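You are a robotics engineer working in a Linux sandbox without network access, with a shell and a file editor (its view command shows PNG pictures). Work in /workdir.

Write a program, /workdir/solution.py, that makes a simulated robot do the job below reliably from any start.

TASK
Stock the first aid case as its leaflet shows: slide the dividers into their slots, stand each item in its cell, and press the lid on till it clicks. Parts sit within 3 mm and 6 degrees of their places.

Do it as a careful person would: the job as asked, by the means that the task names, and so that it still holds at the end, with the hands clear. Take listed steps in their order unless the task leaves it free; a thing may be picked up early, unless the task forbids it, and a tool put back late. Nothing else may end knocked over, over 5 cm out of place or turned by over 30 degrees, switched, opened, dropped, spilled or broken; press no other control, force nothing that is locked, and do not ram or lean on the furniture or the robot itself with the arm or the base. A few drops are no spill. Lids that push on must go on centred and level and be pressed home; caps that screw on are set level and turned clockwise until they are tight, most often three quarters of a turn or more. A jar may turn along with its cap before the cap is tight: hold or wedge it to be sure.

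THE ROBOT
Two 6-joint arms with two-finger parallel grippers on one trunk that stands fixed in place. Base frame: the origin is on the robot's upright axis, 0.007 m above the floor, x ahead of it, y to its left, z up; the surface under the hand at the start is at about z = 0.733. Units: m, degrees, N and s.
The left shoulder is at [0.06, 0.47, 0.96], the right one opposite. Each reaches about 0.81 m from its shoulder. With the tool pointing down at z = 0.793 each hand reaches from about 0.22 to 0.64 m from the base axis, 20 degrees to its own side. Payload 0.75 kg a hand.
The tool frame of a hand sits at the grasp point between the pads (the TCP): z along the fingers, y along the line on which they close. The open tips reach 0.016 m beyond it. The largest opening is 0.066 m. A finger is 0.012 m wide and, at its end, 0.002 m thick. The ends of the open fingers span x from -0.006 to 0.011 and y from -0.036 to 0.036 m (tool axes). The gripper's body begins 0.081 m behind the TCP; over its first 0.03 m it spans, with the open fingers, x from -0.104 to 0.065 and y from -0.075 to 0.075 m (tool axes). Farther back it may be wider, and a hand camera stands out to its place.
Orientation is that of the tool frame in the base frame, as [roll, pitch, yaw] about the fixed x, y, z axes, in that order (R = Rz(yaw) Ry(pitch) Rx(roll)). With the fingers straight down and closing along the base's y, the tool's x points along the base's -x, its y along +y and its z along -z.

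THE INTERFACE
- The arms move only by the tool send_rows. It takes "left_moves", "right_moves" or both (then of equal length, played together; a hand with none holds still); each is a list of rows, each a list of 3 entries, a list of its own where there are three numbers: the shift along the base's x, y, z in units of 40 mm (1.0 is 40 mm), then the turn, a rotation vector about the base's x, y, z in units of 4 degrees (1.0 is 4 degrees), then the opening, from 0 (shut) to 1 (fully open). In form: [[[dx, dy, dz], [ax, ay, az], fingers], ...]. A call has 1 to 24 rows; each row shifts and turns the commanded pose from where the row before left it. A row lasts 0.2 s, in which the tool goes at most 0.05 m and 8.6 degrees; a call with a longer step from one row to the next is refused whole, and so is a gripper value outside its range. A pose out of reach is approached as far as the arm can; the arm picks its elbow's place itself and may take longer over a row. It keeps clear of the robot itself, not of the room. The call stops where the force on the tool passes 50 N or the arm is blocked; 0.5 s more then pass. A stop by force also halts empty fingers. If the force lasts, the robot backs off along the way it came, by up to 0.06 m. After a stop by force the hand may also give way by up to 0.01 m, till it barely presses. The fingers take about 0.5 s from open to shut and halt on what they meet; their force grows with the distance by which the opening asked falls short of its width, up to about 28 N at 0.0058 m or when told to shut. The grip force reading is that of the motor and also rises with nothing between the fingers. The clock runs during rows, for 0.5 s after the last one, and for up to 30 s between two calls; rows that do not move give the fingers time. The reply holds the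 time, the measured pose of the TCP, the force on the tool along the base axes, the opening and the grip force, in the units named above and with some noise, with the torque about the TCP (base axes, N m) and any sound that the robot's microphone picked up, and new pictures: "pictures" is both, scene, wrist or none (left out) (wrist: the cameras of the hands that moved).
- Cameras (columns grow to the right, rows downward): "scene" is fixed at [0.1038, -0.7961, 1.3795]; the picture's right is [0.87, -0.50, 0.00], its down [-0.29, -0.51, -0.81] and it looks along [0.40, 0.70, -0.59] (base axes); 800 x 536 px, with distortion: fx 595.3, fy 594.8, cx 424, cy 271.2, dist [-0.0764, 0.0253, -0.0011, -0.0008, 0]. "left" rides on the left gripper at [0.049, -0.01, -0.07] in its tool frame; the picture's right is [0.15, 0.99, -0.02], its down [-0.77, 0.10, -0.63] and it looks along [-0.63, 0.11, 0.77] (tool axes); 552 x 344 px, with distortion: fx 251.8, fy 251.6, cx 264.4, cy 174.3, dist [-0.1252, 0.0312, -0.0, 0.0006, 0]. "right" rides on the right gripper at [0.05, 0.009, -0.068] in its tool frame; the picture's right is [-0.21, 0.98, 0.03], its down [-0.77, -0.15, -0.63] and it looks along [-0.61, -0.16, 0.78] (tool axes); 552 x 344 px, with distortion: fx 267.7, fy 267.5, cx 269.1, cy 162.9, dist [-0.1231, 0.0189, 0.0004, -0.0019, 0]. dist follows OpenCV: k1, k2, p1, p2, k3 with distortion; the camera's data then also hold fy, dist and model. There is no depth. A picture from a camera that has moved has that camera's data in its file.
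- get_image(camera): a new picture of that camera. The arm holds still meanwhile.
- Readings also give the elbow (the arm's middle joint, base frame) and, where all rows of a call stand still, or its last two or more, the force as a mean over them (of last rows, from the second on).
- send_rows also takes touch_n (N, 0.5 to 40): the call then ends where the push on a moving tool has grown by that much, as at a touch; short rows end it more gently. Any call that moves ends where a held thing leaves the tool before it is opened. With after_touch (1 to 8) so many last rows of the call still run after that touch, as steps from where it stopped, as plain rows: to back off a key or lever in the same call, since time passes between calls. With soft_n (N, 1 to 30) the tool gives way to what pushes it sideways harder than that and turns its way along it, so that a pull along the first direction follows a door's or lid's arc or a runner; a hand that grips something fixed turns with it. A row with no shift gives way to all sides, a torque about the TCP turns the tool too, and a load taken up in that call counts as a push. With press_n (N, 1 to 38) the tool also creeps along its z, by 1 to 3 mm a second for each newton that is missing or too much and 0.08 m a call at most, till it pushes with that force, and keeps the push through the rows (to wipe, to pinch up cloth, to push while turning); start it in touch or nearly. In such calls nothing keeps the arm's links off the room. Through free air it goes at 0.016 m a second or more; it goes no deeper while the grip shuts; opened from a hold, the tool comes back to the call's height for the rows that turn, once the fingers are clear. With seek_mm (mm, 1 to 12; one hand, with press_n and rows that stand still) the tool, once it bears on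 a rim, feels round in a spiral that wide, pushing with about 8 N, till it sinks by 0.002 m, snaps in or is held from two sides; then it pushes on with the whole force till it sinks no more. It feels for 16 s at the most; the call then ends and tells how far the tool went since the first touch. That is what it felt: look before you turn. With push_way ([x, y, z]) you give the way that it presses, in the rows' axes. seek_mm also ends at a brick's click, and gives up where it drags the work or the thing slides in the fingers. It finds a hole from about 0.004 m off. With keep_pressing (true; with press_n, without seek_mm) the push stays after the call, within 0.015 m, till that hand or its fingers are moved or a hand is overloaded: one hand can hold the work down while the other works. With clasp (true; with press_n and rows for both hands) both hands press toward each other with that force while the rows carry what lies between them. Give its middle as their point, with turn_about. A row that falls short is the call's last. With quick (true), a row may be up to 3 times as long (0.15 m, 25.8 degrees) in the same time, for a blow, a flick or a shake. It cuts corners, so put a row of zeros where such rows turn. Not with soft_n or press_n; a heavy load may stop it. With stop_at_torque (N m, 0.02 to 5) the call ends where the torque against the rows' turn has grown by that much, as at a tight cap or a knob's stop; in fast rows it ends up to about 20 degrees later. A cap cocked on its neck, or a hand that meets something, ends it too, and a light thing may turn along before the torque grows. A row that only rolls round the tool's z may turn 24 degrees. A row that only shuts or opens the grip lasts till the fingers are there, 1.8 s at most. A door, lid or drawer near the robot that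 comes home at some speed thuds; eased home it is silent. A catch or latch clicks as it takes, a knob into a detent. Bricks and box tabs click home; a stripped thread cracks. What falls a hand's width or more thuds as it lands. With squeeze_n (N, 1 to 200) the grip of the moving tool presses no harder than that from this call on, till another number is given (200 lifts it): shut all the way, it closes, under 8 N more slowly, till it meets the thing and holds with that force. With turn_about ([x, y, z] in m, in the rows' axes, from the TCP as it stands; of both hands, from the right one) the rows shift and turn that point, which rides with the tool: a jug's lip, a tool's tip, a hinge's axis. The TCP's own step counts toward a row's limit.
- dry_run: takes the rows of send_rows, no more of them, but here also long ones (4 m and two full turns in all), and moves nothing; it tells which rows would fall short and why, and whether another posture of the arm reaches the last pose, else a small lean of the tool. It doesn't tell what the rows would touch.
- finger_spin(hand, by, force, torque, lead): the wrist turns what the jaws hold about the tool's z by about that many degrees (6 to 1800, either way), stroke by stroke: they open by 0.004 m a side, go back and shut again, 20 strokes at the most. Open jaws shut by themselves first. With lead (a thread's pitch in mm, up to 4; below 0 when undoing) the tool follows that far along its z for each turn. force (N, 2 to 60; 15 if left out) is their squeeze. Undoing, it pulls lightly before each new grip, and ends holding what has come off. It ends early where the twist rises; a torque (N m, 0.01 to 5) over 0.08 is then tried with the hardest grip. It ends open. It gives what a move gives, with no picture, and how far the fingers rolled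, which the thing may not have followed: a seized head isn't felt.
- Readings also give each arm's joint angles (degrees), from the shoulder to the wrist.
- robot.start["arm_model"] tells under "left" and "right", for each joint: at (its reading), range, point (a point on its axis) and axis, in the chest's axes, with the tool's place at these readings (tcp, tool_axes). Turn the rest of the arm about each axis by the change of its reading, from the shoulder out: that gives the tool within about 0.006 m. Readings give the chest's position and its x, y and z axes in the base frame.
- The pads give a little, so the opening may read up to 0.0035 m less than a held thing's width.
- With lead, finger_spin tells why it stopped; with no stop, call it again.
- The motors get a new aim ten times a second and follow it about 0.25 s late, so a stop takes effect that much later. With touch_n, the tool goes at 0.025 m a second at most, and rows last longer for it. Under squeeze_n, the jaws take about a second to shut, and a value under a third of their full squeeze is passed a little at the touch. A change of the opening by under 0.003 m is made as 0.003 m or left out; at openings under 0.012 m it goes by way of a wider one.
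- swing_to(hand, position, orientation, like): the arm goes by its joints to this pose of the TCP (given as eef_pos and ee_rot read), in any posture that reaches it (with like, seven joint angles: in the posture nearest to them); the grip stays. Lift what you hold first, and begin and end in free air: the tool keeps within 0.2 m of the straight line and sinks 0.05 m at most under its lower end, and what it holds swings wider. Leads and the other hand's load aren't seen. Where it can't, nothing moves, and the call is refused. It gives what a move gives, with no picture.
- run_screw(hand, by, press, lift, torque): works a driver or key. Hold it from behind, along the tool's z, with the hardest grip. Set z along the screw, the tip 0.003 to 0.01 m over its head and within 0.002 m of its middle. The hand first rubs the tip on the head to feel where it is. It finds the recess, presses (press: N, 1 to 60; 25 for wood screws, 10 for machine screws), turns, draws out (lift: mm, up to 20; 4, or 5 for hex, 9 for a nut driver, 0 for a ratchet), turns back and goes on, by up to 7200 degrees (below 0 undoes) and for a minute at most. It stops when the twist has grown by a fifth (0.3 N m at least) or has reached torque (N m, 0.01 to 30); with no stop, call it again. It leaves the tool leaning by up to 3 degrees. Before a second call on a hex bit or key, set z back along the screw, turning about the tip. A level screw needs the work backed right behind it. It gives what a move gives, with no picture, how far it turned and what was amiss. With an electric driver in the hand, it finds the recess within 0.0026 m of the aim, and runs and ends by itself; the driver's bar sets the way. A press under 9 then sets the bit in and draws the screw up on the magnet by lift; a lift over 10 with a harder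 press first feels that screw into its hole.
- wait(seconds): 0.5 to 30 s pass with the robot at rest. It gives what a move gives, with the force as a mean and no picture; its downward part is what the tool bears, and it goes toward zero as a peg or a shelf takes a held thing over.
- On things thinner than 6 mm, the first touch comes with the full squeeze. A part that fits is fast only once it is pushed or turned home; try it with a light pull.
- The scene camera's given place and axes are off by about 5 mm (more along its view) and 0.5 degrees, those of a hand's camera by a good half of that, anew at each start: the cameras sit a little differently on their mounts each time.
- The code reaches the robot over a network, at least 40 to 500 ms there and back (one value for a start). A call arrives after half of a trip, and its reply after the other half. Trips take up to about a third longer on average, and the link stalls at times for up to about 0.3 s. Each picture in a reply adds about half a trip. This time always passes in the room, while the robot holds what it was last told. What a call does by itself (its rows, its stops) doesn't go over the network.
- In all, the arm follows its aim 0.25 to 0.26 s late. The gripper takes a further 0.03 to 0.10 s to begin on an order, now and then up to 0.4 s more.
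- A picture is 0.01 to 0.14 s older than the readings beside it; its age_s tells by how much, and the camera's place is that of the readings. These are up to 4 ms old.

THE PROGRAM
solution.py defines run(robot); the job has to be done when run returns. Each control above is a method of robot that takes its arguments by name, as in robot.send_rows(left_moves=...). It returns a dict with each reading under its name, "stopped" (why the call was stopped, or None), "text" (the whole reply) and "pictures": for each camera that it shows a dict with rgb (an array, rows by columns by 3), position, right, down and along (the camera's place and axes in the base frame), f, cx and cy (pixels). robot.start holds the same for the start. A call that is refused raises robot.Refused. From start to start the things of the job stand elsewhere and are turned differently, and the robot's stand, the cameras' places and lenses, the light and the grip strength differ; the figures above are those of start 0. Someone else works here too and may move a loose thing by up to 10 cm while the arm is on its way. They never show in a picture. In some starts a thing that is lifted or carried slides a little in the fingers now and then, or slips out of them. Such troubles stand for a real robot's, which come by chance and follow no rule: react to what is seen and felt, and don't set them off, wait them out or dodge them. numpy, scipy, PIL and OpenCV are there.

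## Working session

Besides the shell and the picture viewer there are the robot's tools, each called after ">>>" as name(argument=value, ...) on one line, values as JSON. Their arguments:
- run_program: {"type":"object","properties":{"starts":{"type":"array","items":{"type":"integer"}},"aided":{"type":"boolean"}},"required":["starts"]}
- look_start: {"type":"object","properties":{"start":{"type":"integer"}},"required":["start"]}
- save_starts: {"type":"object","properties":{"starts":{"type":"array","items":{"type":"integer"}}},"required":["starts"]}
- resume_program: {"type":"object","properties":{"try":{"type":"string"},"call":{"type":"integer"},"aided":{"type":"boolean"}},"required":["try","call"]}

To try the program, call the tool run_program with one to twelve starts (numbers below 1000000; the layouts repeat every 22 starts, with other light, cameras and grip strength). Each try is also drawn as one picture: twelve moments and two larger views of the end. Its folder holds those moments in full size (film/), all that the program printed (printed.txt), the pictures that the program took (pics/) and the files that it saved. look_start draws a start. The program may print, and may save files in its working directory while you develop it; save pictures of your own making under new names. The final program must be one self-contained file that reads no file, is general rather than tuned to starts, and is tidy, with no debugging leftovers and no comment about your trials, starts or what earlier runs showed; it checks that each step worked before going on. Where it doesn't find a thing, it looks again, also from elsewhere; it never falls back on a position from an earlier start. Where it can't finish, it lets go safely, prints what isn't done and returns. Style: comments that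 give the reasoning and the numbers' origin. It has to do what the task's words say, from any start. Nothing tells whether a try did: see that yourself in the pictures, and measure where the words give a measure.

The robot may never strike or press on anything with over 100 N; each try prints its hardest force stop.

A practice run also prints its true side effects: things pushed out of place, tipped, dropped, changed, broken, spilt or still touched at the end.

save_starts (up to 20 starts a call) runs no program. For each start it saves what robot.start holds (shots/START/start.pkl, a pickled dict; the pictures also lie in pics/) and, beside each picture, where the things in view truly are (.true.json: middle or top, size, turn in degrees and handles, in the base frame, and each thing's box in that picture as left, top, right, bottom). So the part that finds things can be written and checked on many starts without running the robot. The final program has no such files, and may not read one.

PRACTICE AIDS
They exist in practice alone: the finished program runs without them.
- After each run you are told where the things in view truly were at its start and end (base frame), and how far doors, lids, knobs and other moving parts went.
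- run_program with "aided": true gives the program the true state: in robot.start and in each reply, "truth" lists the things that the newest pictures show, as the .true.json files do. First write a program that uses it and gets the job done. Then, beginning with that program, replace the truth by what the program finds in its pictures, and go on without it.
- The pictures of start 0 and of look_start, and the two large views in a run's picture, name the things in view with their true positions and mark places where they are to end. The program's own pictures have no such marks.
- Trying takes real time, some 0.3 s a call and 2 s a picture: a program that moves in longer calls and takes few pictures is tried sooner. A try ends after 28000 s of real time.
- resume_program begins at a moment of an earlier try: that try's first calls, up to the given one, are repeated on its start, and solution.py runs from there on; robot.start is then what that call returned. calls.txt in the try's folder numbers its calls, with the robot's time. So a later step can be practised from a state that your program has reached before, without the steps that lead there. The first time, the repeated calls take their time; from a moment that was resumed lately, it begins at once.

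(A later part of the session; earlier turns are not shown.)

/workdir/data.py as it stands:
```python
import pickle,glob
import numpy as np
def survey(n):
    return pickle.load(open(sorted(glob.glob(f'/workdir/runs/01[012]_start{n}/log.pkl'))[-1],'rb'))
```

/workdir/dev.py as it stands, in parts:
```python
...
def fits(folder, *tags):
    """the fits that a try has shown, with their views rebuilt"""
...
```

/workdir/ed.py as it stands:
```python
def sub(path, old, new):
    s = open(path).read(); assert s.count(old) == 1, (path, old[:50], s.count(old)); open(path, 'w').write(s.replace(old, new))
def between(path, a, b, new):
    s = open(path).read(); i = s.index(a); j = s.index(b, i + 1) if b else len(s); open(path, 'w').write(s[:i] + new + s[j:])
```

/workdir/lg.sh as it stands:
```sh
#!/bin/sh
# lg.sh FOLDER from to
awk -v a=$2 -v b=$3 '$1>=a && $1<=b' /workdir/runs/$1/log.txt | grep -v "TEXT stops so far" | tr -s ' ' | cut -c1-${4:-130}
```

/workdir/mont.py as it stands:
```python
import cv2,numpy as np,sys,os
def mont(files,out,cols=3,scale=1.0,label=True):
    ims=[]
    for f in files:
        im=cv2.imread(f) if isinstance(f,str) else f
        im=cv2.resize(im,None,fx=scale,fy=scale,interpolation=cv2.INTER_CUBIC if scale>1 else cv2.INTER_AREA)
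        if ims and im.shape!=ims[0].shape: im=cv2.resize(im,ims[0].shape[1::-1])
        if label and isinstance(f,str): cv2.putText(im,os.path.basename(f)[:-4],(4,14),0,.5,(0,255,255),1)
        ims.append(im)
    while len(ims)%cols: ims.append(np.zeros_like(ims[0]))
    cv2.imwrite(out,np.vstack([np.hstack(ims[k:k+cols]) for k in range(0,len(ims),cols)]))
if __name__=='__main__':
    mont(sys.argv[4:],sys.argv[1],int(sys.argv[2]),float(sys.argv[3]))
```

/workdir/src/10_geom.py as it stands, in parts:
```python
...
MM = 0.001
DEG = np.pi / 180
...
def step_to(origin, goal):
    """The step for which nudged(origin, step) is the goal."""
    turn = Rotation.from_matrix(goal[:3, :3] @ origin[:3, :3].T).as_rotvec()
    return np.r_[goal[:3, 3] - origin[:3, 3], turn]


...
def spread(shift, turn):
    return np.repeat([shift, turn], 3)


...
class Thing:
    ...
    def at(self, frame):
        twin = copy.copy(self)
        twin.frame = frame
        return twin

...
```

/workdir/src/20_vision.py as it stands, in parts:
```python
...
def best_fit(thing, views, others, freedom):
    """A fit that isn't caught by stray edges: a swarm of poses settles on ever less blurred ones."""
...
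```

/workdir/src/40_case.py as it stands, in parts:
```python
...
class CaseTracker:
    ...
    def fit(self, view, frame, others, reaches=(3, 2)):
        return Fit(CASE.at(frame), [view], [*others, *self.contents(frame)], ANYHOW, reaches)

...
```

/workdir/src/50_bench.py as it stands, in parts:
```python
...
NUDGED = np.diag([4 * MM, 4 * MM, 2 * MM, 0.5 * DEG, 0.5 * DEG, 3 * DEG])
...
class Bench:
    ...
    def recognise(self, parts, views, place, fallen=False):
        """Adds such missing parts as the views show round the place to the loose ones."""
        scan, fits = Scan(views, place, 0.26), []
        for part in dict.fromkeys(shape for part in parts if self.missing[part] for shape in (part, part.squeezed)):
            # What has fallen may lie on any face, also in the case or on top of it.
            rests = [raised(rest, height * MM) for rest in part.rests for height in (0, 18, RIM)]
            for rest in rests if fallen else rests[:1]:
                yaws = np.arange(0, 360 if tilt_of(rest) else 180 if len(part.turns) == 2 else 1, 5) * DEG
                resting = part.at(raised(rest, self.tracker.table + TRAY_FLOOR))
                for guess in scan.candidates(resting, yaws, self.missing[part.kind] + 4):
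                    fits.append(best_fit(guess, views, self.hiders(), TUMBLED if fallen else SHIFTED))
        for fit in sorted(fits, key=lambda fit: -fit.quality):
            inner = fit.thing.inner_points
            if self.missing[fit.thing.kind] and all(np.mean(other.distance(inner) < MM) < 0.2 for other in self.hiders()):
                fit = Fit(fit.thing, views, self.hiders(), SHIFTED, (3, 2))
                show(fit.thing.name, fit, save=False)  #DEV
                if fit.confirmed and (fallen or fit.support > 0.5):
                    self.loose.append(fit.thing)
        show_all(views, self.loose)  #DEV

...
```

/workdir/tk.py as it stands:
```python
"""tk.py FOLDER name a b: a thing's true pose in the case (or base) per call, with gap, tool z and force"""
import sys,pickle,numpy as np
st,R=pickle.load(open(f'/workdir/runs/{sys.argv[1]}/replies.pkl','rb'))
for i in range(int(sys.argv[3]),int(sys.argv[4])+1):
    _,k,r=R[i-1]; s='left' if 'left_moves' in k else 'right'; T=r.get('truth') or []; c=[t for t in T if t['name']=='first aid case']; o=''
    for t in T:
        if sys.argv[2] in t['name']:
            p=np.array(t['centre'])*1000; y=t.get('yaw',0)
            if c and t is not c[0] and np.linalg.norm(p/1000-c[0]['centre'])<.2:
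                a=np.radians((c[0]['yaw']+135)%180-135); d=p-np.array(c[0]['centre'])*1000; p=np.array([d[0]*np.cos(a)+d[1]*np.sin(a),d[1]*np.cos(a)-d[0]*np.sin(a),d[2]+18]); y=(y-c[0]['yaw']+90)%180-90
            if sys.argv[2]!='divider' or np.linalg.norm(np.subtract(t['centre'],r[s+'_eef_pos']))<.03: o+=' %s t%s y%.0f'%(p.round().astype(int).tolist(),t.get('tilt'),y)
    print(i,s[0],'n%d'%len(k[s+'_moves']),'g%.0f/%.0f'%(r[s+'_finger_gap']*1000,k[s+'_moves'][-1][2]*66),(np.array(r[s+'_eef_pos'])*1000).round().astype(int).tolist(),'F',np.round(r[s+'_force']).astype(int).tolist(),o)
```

View /workdir/v/m1.png

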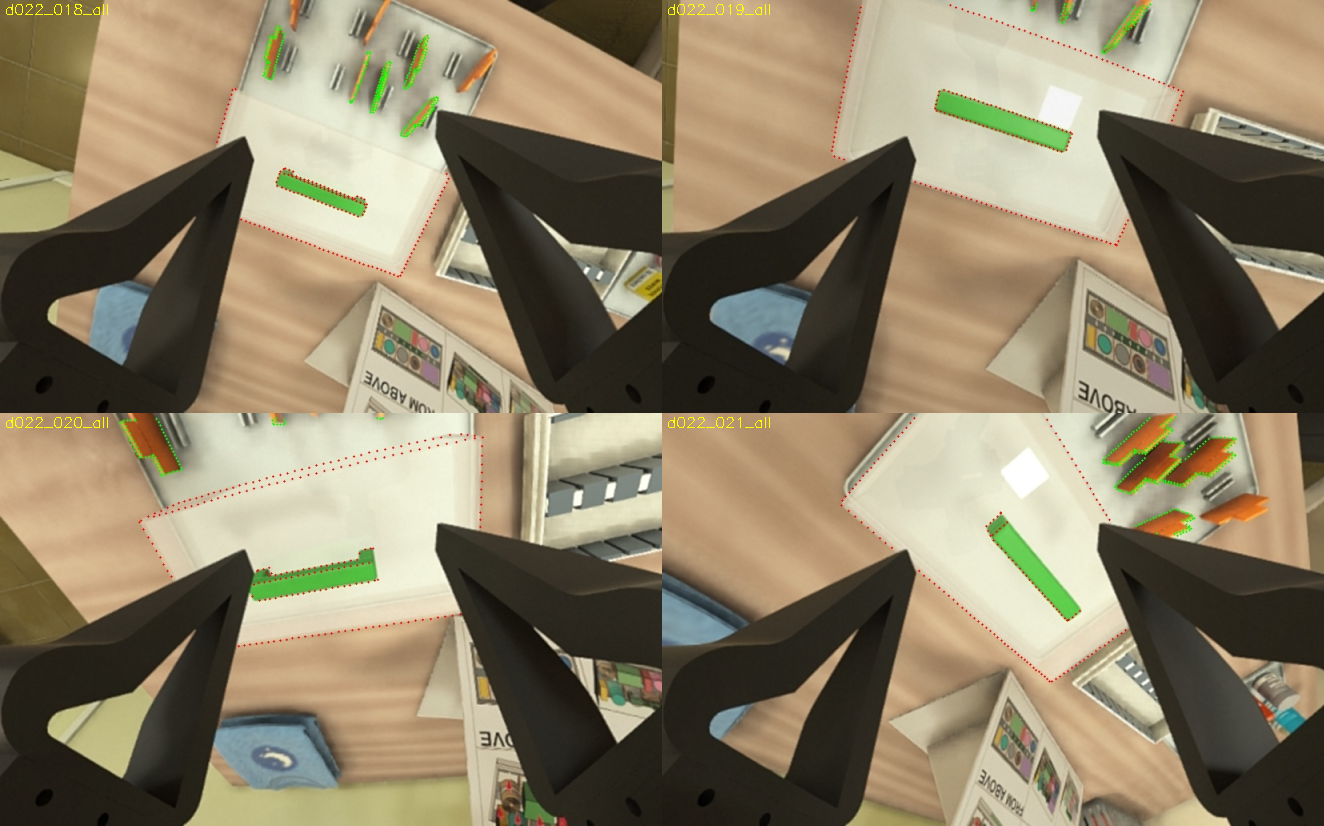

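```bash
cd /workdir && python3 - <<'EOF'
from ed import sub
sub('src/50_bench.py', 'if fit.confirmed and (fallen or fit.support > 0.5):', 'if fit.confirmed and fit.count > 40 and fit.support > 0.5 and fit.quality > 0.42 * fallen:')
EOF
n=$(grep "fingers missed" runs/045_start91/log.txt | awk '{print $1}'); ./lg.sh 045_start91 $((n-9)) $((n+6)) 120 | grep -vE "SEAT|truth|surprise|fit (after|case|tray)" | head -22; python3 tk.py 045_start91 divider $((n-5)) $((n+2)); ls runs/045_start91 | grep before | awk -v n=$n '{k=substr($0,2,3)+0} k>=n-9 && k<=n'
```

```text
 58 fit before (323.5 -189.9 752.9 y65.3 t2.6) s0.49 c0.67 n132
 58 shift [-1.2 0.3 0.7 -2. 0.9 1.9]
 59 feel [-1.5 -0.8 -0.5 0.2 -0.1 0.1]
 60 centre [-1.4 -0.6 -0.7 0.2 -0.1 0.1] -1.1
 62 centre [-0.2 -1.5 -0.1 0.1 -0.2 0. ] -1.4
 64 centre [-0.8 -0.1 -0.8 0. -0.2 -0.1] -0.3
 67 gap 0.0 22.7
 67 MISHAP the fingers missed the divider
 67 CHECKPOINT 19 cpu 81
 69 SEARCH ['divider'] [ 324.7 -190. 837.8]
 72 fit divider (315.8 -186.9 740.3 y65.8 t0.0) s0.67 c0.88 n291
 72 take divider right (347.7 -428.0 741.0 y-95.7 t0.4) cost 0.7 tip [ 0. 0. 30.] axis [ -0. -8.7 -99.6]
 73 fit before (347.4 -429.2 738.5 y83.7 t0.8) s0.80 c0.85 n168
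 73 shift [-0.3 -1.2 -2.5 -0.4 0. -0.6]
62 r n2 g14/14 [326, -191, 800] F [0, 0, -1] 
63 r n7 g14/14 [325, -190, 800] F [1, 0, 4] 
64 r n2 g14/14 [326, -190, 800] F [2, 2, -1] 
65 r n1 g0/0 [326, -190, 800] F [2, 2, -2] 
66 r n1 g0/0 [326, -190, 800] F [2, 1, -2] 
67 r n1 g0/0 [326, -190, 800] F [2, 1, -2] 
68 r n1 g14/14 [326, -189, 800] F [4, 4, -1] 
69 r n7 g14/14 [326, -190, 839] F [1, 1, -7] 
d058_066_before.jpg
```

```bash
cd /workdir && ./lg.sh 045_start91 31 58 120 | grep -E "fit (divider|before)|take|shift|SEARCH" | awk '!/fit divider/ || $(NF-2)>"s0.45" && $(NF-1)>"c0.3"' | head -20; python3 mont.py v/m1.png 2 0.8 runs/045_start91/d05[78]*before.jpg runs/045_start91/d033_*all.jpg
```

```text
 34 fit divider (285.5 -411.0 740.5 y90.5 t0.0) s0.82 c0.84 n135
 34 fit divider (286.0 -316.1 741.3 y71.8 t0.0) s0.72 c0.84 n225
 34 fit divider (319.8 -191.7 752.3 y64.4 t3.2) s0.72 c0.82 n137
 55 take divider right (319.8 -191.7 752.3 y-115.6 t3.2) cost 0.4 tip [ 0. 0. 30.] axis [ 0. 0. -100.]
 56 fit before (324.7 -190.2 752.3 y63.4 t3.0) s0.52 c0.51 n171
 56 shift [ 4.9 1.5 -0. -0.3 0.2 -0.9]
 58 fit before (323.5 -189.9 752.9 y65.3 t2.6) s0.49 c0.67 n132
 58 shift [-1.2 0.3 0.7 -2. 0.9 1.9][ WARN:0@0.011] global loadsave.cpp:275 findDecoder imread_('runs/045_start91/d033_*all.jpg'): can't open/read file: check file path/integrity
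Traceback (most recent call last):
  File "/workdir/mont.py", line 13, in <module>
    mont(sys.argv[4:],sys.argv[1],int(sys.argv[2]),float(sys.argv[3]))
    ~~~~^^^^^^^^^^^^^^^^^^^^^^^^^^^^^^^^^^^^^^^^^^^^^^^^^^^^^^^^^^^^^^
  File "/workdir/mont.py", line 6, in mont
    im=cv2.resize(im,None,fx=scale,fy=scale,interpolation=cv2.INTER_CUBIC if scale>1 else cv2.INTER_AREA)
cv2.error: OpenCV(4.12.0) /io/opencv/modules/imgproc/src/resize.cpp:4208: error: (-215:Assertion failed) !ssize.empty() in function 'resize'
```

```bash
cd /workdir && cat > t_wide.py <<'EOF'
from dev import *
import os
WIDE = np.diag([7 * MM, 7 * MM, 7 * MM, 3 * DEG, 3 * DEG, 6 * DEG]); n = 0; sups = []
for pat in sys.argv[1:]:
  for d in sorted(glob.glob(f'/workdir/runs/{pat}*')):
    if not os.path.exists(d + '/fits.pkl') or d.endswith('start150'): continue
    for f in fits(d.split('/')[-1], 'before'):
        n += 1; sups.append(f.support)
        if f.support > .62 or f.thing.soft or f.name == 'lid': continue
        a, b = (best_fit(f.thing.at(f.guess), f.views, f.others, fr) for fr in (NUDGED, WIDE))
        if b.merit > a.merit + .05 or a.support < .5: print(f.folder[:3], f.folder[9:], f.call, f.name[:7], 's%.2f m%.2f -> s%.2f m%.2f' % (a.support, a.merit, b.support, b.merit), (step_to(a.thing.frame, b.thing.frame) / spread(MM, DEG)).round(1).tolist())
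print(n, np.percentile(sups, [1, 5, 25, 50]))
EOF
time python3 t_wide.py 033 045 046 2>&1 | tail -40
```

```text
033 74 248 exam gl s0.30 m0.15 -> s0.33 m0.13 [2.4, -0.5, 0.7, 3.1, 0.3, 1.8]
033 75 238 iodine  s0.21 m0.10 -> s0.26 m0.12 [-0.0, -9.6, -1.7, 1.1, -0.9, -0.2]
033 76 391 eye was s0.12 m0.04 -> s0.17 m0.07 [-3.1, -4.0, -3.6, 3.6, 0.7, 0.9]
033 76 395 eye was s0.29 m0.17 -> s0.36 m0.23 [-1.2, -3.4, -4.0, -1.5, 0.7, -0.4]
033 76 399 eye was s0.30 m0.20 -> s0.35 m0.22 [0.2, 2.1, -1.9, 1.8, 1.2, -1.9]
033 76 461 bandage s0.42 m0.27 -> s0.44 m0.29 [1.1, -0.4, 1.2, -1.3, -1.2, 1.7]
033 79 310 cotton  s0.61 m0.41 -> s0.69 m0.48 [-0.5, -0.0, -1.1, 0.0, 1.8, 4.7]
033 80 286 iodine  s0.16 m0.08 -> s0.20 m0.07 [-13.7, 0.9, -2.5, 1.9, -1.1, 1.4]
045 91 58 divider s0.49 m0.32 -> s0.56 m0.47 [-2.3, 0.1, 1.2, -2.1, 0.1, -1.0]
045 91 398 eye was s0.47 m0.44 -> s0.50 m0.49 [-1.4, 0.3, -0.2, 0.2, 1.7, -1.4]
045 92 267 exam gl s0.22 m0.12 -> s0.34 m0.18 [4.1, -7.1, 2.0, 1.2, -0.3, 3.5]
045 92 327 cotton  s0.58 m0.45 -> s0.69 m0.53 [-1.8, -2.1, 1.1, -2.2, 1.5, -0.4]
046 153 370 eye was s0.09 m0.02 -> s0.07 m0.02 [2.0, 4.1, 3.9, -0.1, 0.2, 0.3]
840 [0.44 0.63 0.73 0.8 ]
real	0m8.222s
user	0m7.746s
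sys	0m0.552s
```

```bash
cd /workdir && grep -HE "slipped|left the tool|thud" runs/0[1-4]*/log.txt | sed 's/runs\///; s/\/log.txt//; s/  */ /g' | cut -c1-120 | awk -F: '{n[$1]++; if(n[$1]<=2) print}' | head -50; ls -d runs/0{1[7-9],2[0-4],3[1-5],4[56]}_* | wc -l
```

```text
030_start62:236 STOPPED stopped in row 6 (left hand): the held thing left the tool; the commanded pose is now the measur
030_start62:238 MISHAP the cotton ball jar has slipped from the fingers
030_start71:461 STOPPED stopped in row 6 (right hand): the held thing left the tool; the commanded pose is now the measu
030_start71:464 MISHAP the cold spray can has slipped from the fingers
043_start111: 40 TEXT heard: thud, thud
043_start111: 49 TEXT heard: thud
044_start111: 40 TEXT heard: thud
044_start111: 41 TEXT heard: thud
044_start89: 40 TEXT heard: thud, thud, thud
044_start89: 50 TEXT heard: thud
045_start111:406 STOPPED stopped in row 6 (left hand): the held thing left the tool; the commanded pose is now the measu
045_start111:408 MISHAP the eye wash bottle has slipped from the fingers
045_start91:390 STOPPED stopped in row 7 (left hand): the held thing left the tool; the commanded pose is now the measur
045_start91:390 TEXT heard: thud
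045_start93:399 STOPPED stopped in row 5 (left hand): the held thing left the tool; the commanded pose is now the measur
045_start93:404 MISHAP the gauze pad box has slipped from the fingers
34ls: cannot access 'runs/01[7-9]_*': No such file or directory
ls: cannot access 'runs/02[0-4]_*': No such file or directory
```

```bash
cd /workdir && ls src && wc -l src/*.py && cat build.sh
```

```text
10_geom.py
15_models.py
20_vision.py
30_arm.py
40_case.py
42_leaflet.py
45_plan.py
50_bench.py
60_job.py
   231 src/10_geom.py
   176 src/15_models.py
   320 src/20_vision.py
   327 src/30_arm.py
    84 src/40_case.py
    45 src/42_leaflet.py
   187 src/45_plan.py
   253 src/50_bench.py
   460 src/60_job.py
  2083 total
#!/bin/sh
# build.sh dev | final
cd /workdir
if [ "$1" = final ]; then cat src/*.py | grep -v '#DEV$' > solution.py; else cat src/*.py tail_dev.py $2 > solution.py; fi
python3 -m py_compile solution.py && wc -l solution.py
```

```bash
cd /workdir && cat src/50_bench.py
```

```text
# ----------------------------------------------------------------------------
# What is known of the table, and the looking that it takes
# ----------------------------------------------------------------------------

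# Ways to look at a place: slant from the vertical, bearing from the shoulder's, and roll (degrees).
SIGHTS = np.array(list(itertools.product(range(5, 66, 10), range(-75, 76, 15), range(-60, 61, 15))))
ALL_ROUND = [(20, 0, 0), (45, -40, 40), (30, -30, -50), (45, 40, -40), (30, 30, 50)]
FROM_ABOVE = [(5, 0, 0), (25, -45, 15), (25, 45, -15)]
NUDGED = np.diag([4 * MM, 4 * MM, 2 * MM, 0.5 * DEG, 0.5 * DEG, 3 * DEG])
SHIFTED = np.diag([4 * MM, 4 * MM, 3 * MM, 0, 0, 5 * DEG])
TUMBLED = np.diag([5 * MM, 5 * MM, 6 * MM, 10 * DEG, 10 * DEG, 6 * DEG])


class Bench:
    def __init__(self, robot):
        self.left, self.right = self.arms = [Arm(robot, side) for side in ('left', 'right')]
        self.tracker = CaseTracker(self.arms)
        self.unseen = [UNSEEN.at(self.case.frame)]
        self.trays, self.leaflet = [], []
        self.seats = []         # all parts as they are to sit in the case, in the order of the work
        self.seated = self.tracker.seated
        self.loose = []         # parts that have been found and aren't in their seats
        self.borders = None     # of the part of the table that is known to be there
        self.at_work = list(self.arms)

    @property
    def case(self):
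        return self.tracker.case

    @property
    def empty_seats(self):
        return [seat for seat in self.seats if seat not in self.seated]

    @property
    def missing(self):
        return (collections.Counter(seat.kind for seat in self.empty_seats)
                - collections.Counter(thing.kind for thing in self.loose))

    @property
    def free_arms(self):
        return [arm for arm in self.arms if not arm.held]

    def is_outside(self, thing):
        return self.case.distance([thing.place])[0] > 0.01

    def hiders(self, without=None):
        things = self.case, *self.tracker.contents(self.case.frame), *self.loose
        return [thing for thing in things if thing is not without]

    def terrain(self, without=None):
        return Terrain(self.tracker.table, [DECK, *self.hiders(without), *self.trays, *self.leaflet, *self.unseen])

    def park(self, arm):
        up = arm.chain.within_reach(raised(arm.tool, max(0, self.tracker.table + 0.2 - arm.tool[2, 3])))
        arm.cross(up, arm.home)
        self.at_work.remove(arm)

    def has_room(self, arm, tool):
        return arm.chain.reaches(tool) and self.terrain().clearance(tool, arm.skin(arm.gap, load=False))[0] > 0

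    def travel(self, arm, goal, **options):
        """Goes up, across at the least height that clears everything, and down. One arm works at a time."""
        for other in set(self.at_work) - {arm}:
            self.park(other)
        self.at_work = [arm]
        terrain, skin = self.terrain(), arm.skin(max(arm.gap, arm.opening))
        slip = 0.015 if arm.held else 0         # with the margin, as far as a load can slide down in the fingers
        for height in max(arm.tool[2, 3], goal[2, 3]) + np.arange(0, 0.2, 0.015):
            ends = [arm.chain.within_reach(raised(end, height - end[2, 3])) for end in (arm.tool, goal)]
            if terrain.clearance(raised(arm.chain.line(*ends, 0.012), -slip), skin).min() > 0.02:
                break
        corners = [corner for corner, end in zip(ends, (arm.tool, goal)) if corner[2, 3] > end[2, 3] + MM]
        arm.cross(*corners, goal, **options)

    def look(self, arm, place, distance, sight):
        """A view of the place, taken as nearly in the given way as the arm can."""
        axis = unit(TIP / 2 - arm.mount[:3, 3])         # the line of sight between the fingers
        plumb = pose(turn=unit(np.cross(UP, DOWN @ axis)) * np.arccos(axis[2]))[:3, :3] @ DOWN
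        bearing = np.arctan2(*(place - arm.chain.shoulder)[1::-1])
        slant, turn, roll = SIGHTS.T * DEG
        tools = np.tile(np.eye(4), (5, len(SIGHTS), 1, 1))
        tools[..., :3, :3] = Rotation.from_euler('ZYZ', np.c_[bearing + turn, -slant, roll]).as_matrix() @ plumb
        stretches = np.array([[1], [1.15], [1.3], [1.55], [1.9]])
        aims = arm.mount[:3, 3] + axis * stretches * distance
        tools[..., :3, 3] = place - np.einsum('knij,kj->kni', tools[..., :3, :3], aims)
        costs = np.sum(((SIGHTS - sight) / [20, 45, 45]) ** 2, 1) + ((stretches - 1) / 0.3) ** 2
        fair = arm.chain.slack(tools) > 2 * DEG
        tools = tools[fair][np.argsort(costs[fair])]
        terrain, skin = self.terrain(), arm.skin(OPEN)
        for tool in tools:
            if terrain.clearance(tool, skin)[0] > 0.02:
                arm.opening = OPEN
                self.travel(arm, tool, pictures='wrist')
                return arm.view()
        return None

    def looks(self, arm, place, distance, sights):
        return (view for sight in sights if (view := self.look(arm, place, distance, sight)))

    def sight_case(self, view, wide=False):
        """The case's pose as this view has it, or None. A `wide` search needs all of it in view."""
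        held = view.arm.held
        others = self.loose + ([held.sign.at(view.tool @ held.frame)] if held else [])
        fit = self.tracker.match(view, self.case.frame, others, 0.005 if wide else 0.06)
        if wide:
            if fit.support < 0.66:
                fit = max([fit, *self.tracker.search(view, 0.33, others)], key=lambda fit: fit.quality)
            found = fit.support > 0.58 and fit.count > 100
        else:
            self.tracker.doubt(2 * MM, 1 * DEG)
            found = fit.support > 0.5 and np.linalg.norm(fit.thing.place - self.case.place) < 16 * MM
        show('case', fit)  #DEV
        if found and fit.count > 50 and self.tracker.absorb(view, fit):
            return Fit(self.case, [view], fit.others, NUDGED, (4, 3, 2)).thing.frame
        note('CASE NOT SEEN')  #DEV
        return None

    def find_case(self):
        for arm in sorted(self.free_arms, key=lambda arm: arm not in self.at_work):
            for view in self.looks(arm, self.case.middle, 0.3, FROM_ABOVE):
                before = self.case.place
                if self.sight_case(view, wide=True) is not None and np.linalg.norm(self.case.place - before) < 0.015:
                    return
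        raise Mishap('the case is not to be seen')

    def calibrate(self, arm):
        """Finds the camera's mount and white, and the joints' zeros, in views of the case all round."""
        views, whites = [], []
        mounted = False
        for sight in ALL_ROUND[:1] + ALL_ROUND * 2:
            view = self.look(arm, self.case.middle, 0.26 if views else 0.36, sight)
            mounted = mounted or view and arm.find_mount([view])
            if view and mounted and self.sight_case(view, wide=True) is not None:
                views.append(view)
                rgb = covered(view, self.case)['white'] * arm.white
                rgb = rgb[rgb.max(1) < 248]
                rgb = rgb[rgb.sum(1) >= np.median(rgb.sum(1))]
                whites.append(np.median(rgb / rgb.mean(1, keepdims=True), 0))
                arm.white = np.median(whites, 0)
                self.unseen = [UNSEEN.at(self.case.frame)]
                if len(views) > len(ALL_ROUND):
                    for view in views:
                        view.refresh()
                    return views
        raise Mishap(f'the case is not to be seen from the {arm.side} hand')

    def spot(self, thing, views):
        """The best fit of a big thing that stands on the table, within 20 cm and 40 degrees of its pose."""
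        yaws = yaw_of(thing.frame) + np.arange(-40, 41, 2) * DEG
        guesses = Scan(views, thing.place, 0.33).candidates(thing.at(pose(self.tracker.table * UP)), yaws, 24)
        fit = max((Fit(guess, views, self.hiders(), ON_TABLE, (12, 8, 4, 3)) for guess in (thing, *guesses)
                   if np.linalg.norm(guess.place - thing.place) < 0.2), key=lambda fit: fit.evidence)
        show(thing.name, fit)  #DEV
        return fit

    def measure_tray(self, tray, views):
        """The trays come in various sizes, so each side is shifted to where the views confirm it best."""
        frame = raised(tray.frame, self.tracker.table - tray.place[2])
        sides = np.transpose(span(tray.size[:2] / MM))
        for side in np.eye(4).reshape(4, 2, 2):
            sides = max((sides + by * side for by in range(-24, 25, 3)), key=lambda sides: Fit(
                make_tray(*sides).at(frame), views, self.loose, 0.02 * ON_TABLE, (3,)).support)
        tray = make_tray(*sides).at(frame)
        show('tray', Fit(tray, views, self.loose, 0.02 * ON_TABLE, (3,))); note('   sides', sides.ravel())  #DEV
        return tray

    def read_leaflet(self, views):
        """The parts at their seats, once two views of the drawing agree on them."""
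        guess, readings = LEAFLET.at(self.case.frame @ pose((0, 0.2, 0))), []
        for sight in ((55, 0, 0), (55, -30, 0), (45, 30, 0)):
            views += self.looks(self.right, guess.place + 0.05 * UP, 0.3, [sight])
            fit = self.spot(guess, views)
            if fit.support > 0.7:
                break
        self.leaflet = [fit.thing]
        for arm in self.right, self.left:
            sights = (55, 0, 0), (45, arm.sign * 30, 0), (35, 0, 15), (55, -arm.sign * 30, 0)
            for view in self.looks(arm, (fit.thing.frame @ PANEL)[:3, 3], 0.2, sights):
                close = Fit(fit.thing, [view], (), np.diag(spread(3 * MM, 0.5 * DEG)), (6, 3, 2))
                show('panel', close)  #DEV
                if close.support > 0.6 and (seats := read_drawing(view, close.thing)):
                    readings.append([seat.name for seat in seats])
                    if readings[-1] in readings[:-1]:
                        return seats
        raise Mishap('the leaflet cannot be read')

    def recognise(self, parts, views, place, fallen=False):
        """Adds such missing parts as the views show round the place to the loose ones."""
        scan, fits = Scan(views, place, 0.26), []
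        for part in dict.fromkeys(shape for part in parts if self.missing[part] for shape in (part, part.squeezed)):
            # What has fallen may lie on any face, also in the case or on top of it.
            rests = [raised(rest, height * MM) for rest in part.rests for height in (0, 18, RIM)]
            for rest in rests if fallen else rests[:1]:
                yaws = np.arange(0, 360 if tilt_of(rest) else 180 if len(part.turns) == 2 else 1, 5) * DEG
                resting = part.at(raised(rest, self.tracker.table + TRAY_FLOOR))
                for guess in scan.candidates(resting, yaws, self.missing[part.kind] + 4):
                    fits.append(best_fit(guess, views, self.hiders(), TUMBLED if fallen else SHIFTED))
        for fit in sorted(fits, key=lambda fit: -fit.quality):
            inner = fit.thing.inner_points
            if self.missing[fit.thing.kind] and all(np.mean(other.distance(inner) < MM) < 0.2 for other in self.hiders()):
                fit = Fit(fit.thing, views, self.hiders(), SHIFTED, (3, 2))
                show(fit.thing.name, fit, save=False)  #DEV
                if fit.confirmed and fit.count > 40 and fit.support > 0.5 and fit.quality > 0.42 * fallen:
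                    self.loose.append(fit.thing)
        show_all(views, self.loose)  #DEV

    def survey(self):
        """Finds the case, the leaflet behind it, and the trays with the parts to its right and left."""
        self.trays, self.leaflet, self.loose = [], [], []
        for arm in list(self.at_work):
            self.park(arm)
        self.calibrate(self.left)
        self.seats = self.read_leaflet(self.calibrate(self.right)) + [LID.at(LID_SEAT)]
        for arm, parts in ((self.right, [DIVIDER, LID]), (self.left, ITEMS)):
            tray = TRAYS[arm.side].at(self.case.frame @ pose((-arm.sign * 0.31, -0.05, 0)))
            views = list(self.looks(arm, tray.place, 0.38, FROM_ABOVE[:1]))
            tray = self.spot(tray, views).thing
            views += self.looks(arm, carry(tray.frame, [0, -tray.size[1] / 5, 0]), 0.3, FROM_ABOVE)
            self.recognise(parts, views, tray.place)
            middle = np.mean([thing.place for thing in self.loose if thing.kind in parts] or [tray.place], 0)
            tray = self.spot(tray.at(pose(middle - tray.place) @ tray.frame), views).thing
            if np.linalg.norm(tray.place - middle) > 0.12:
                raise Mishap(f'no tray shows under the parts on the {arm.side}')
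            self.trays.append(self.measure_tray(tray, views))
        note('missing', [part.name for part in self.missing.elements()])  #DEV
        # The trays stand on the table, so all that lies between them is table too.
        corners = np.concatenate([carry(thing.frame, thing.corners) for thing in (*self.trays, self.case)])
        self.borders = ConvexHull(corners[:, :2]).equations

    def search(self, near):
        """Looks for the missing parts: first near the place, then on the trays, then farther out."""
        places = [near, *(tray.place for tray in self.trays), self.case.place]
        places += [place + (x, y, 0) for place in places[:3] for x, y in ((0, 0.15), (0, -0.15))]
        for place in places:
            if not self.missing:
                return
            note('SEARCH', [part.name for part in self.missing.elements()], place / MM)  #DEV
            place = np.r_[place[:2], self.tracker.table]
            arm = min(self.free_arms, key=lambda arm: np.linalg.norm(place - arm.chain.shoulder))
            views = list(self.looks(arm, place, 0.3, FROM_ABOVE))
            # Whatever moved one part may have moved its neighbours and their tray.
            for thing in [thing for thing in self.loose if np.linalg.norm(thing.place - place) < 0.2]:
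                fit = best_fit(thing, views, self.hiders(thing), NUDGED)
                if fit.count > 40:
                    self.loose.remove(thing)
                    self.loose += [fit.thing] * bool(fit.confirmed)
            for k, tray in enumerate(self.trays):
                if np.linalg.norm(tray.place - place) < 0.2 and (fit := self.spot(tray, views)).support > 0.55:
                    self.trays[k] = fit.thing
            for fallen in False, True:
                self.recognise(self.missing, views, place, fallen)
```

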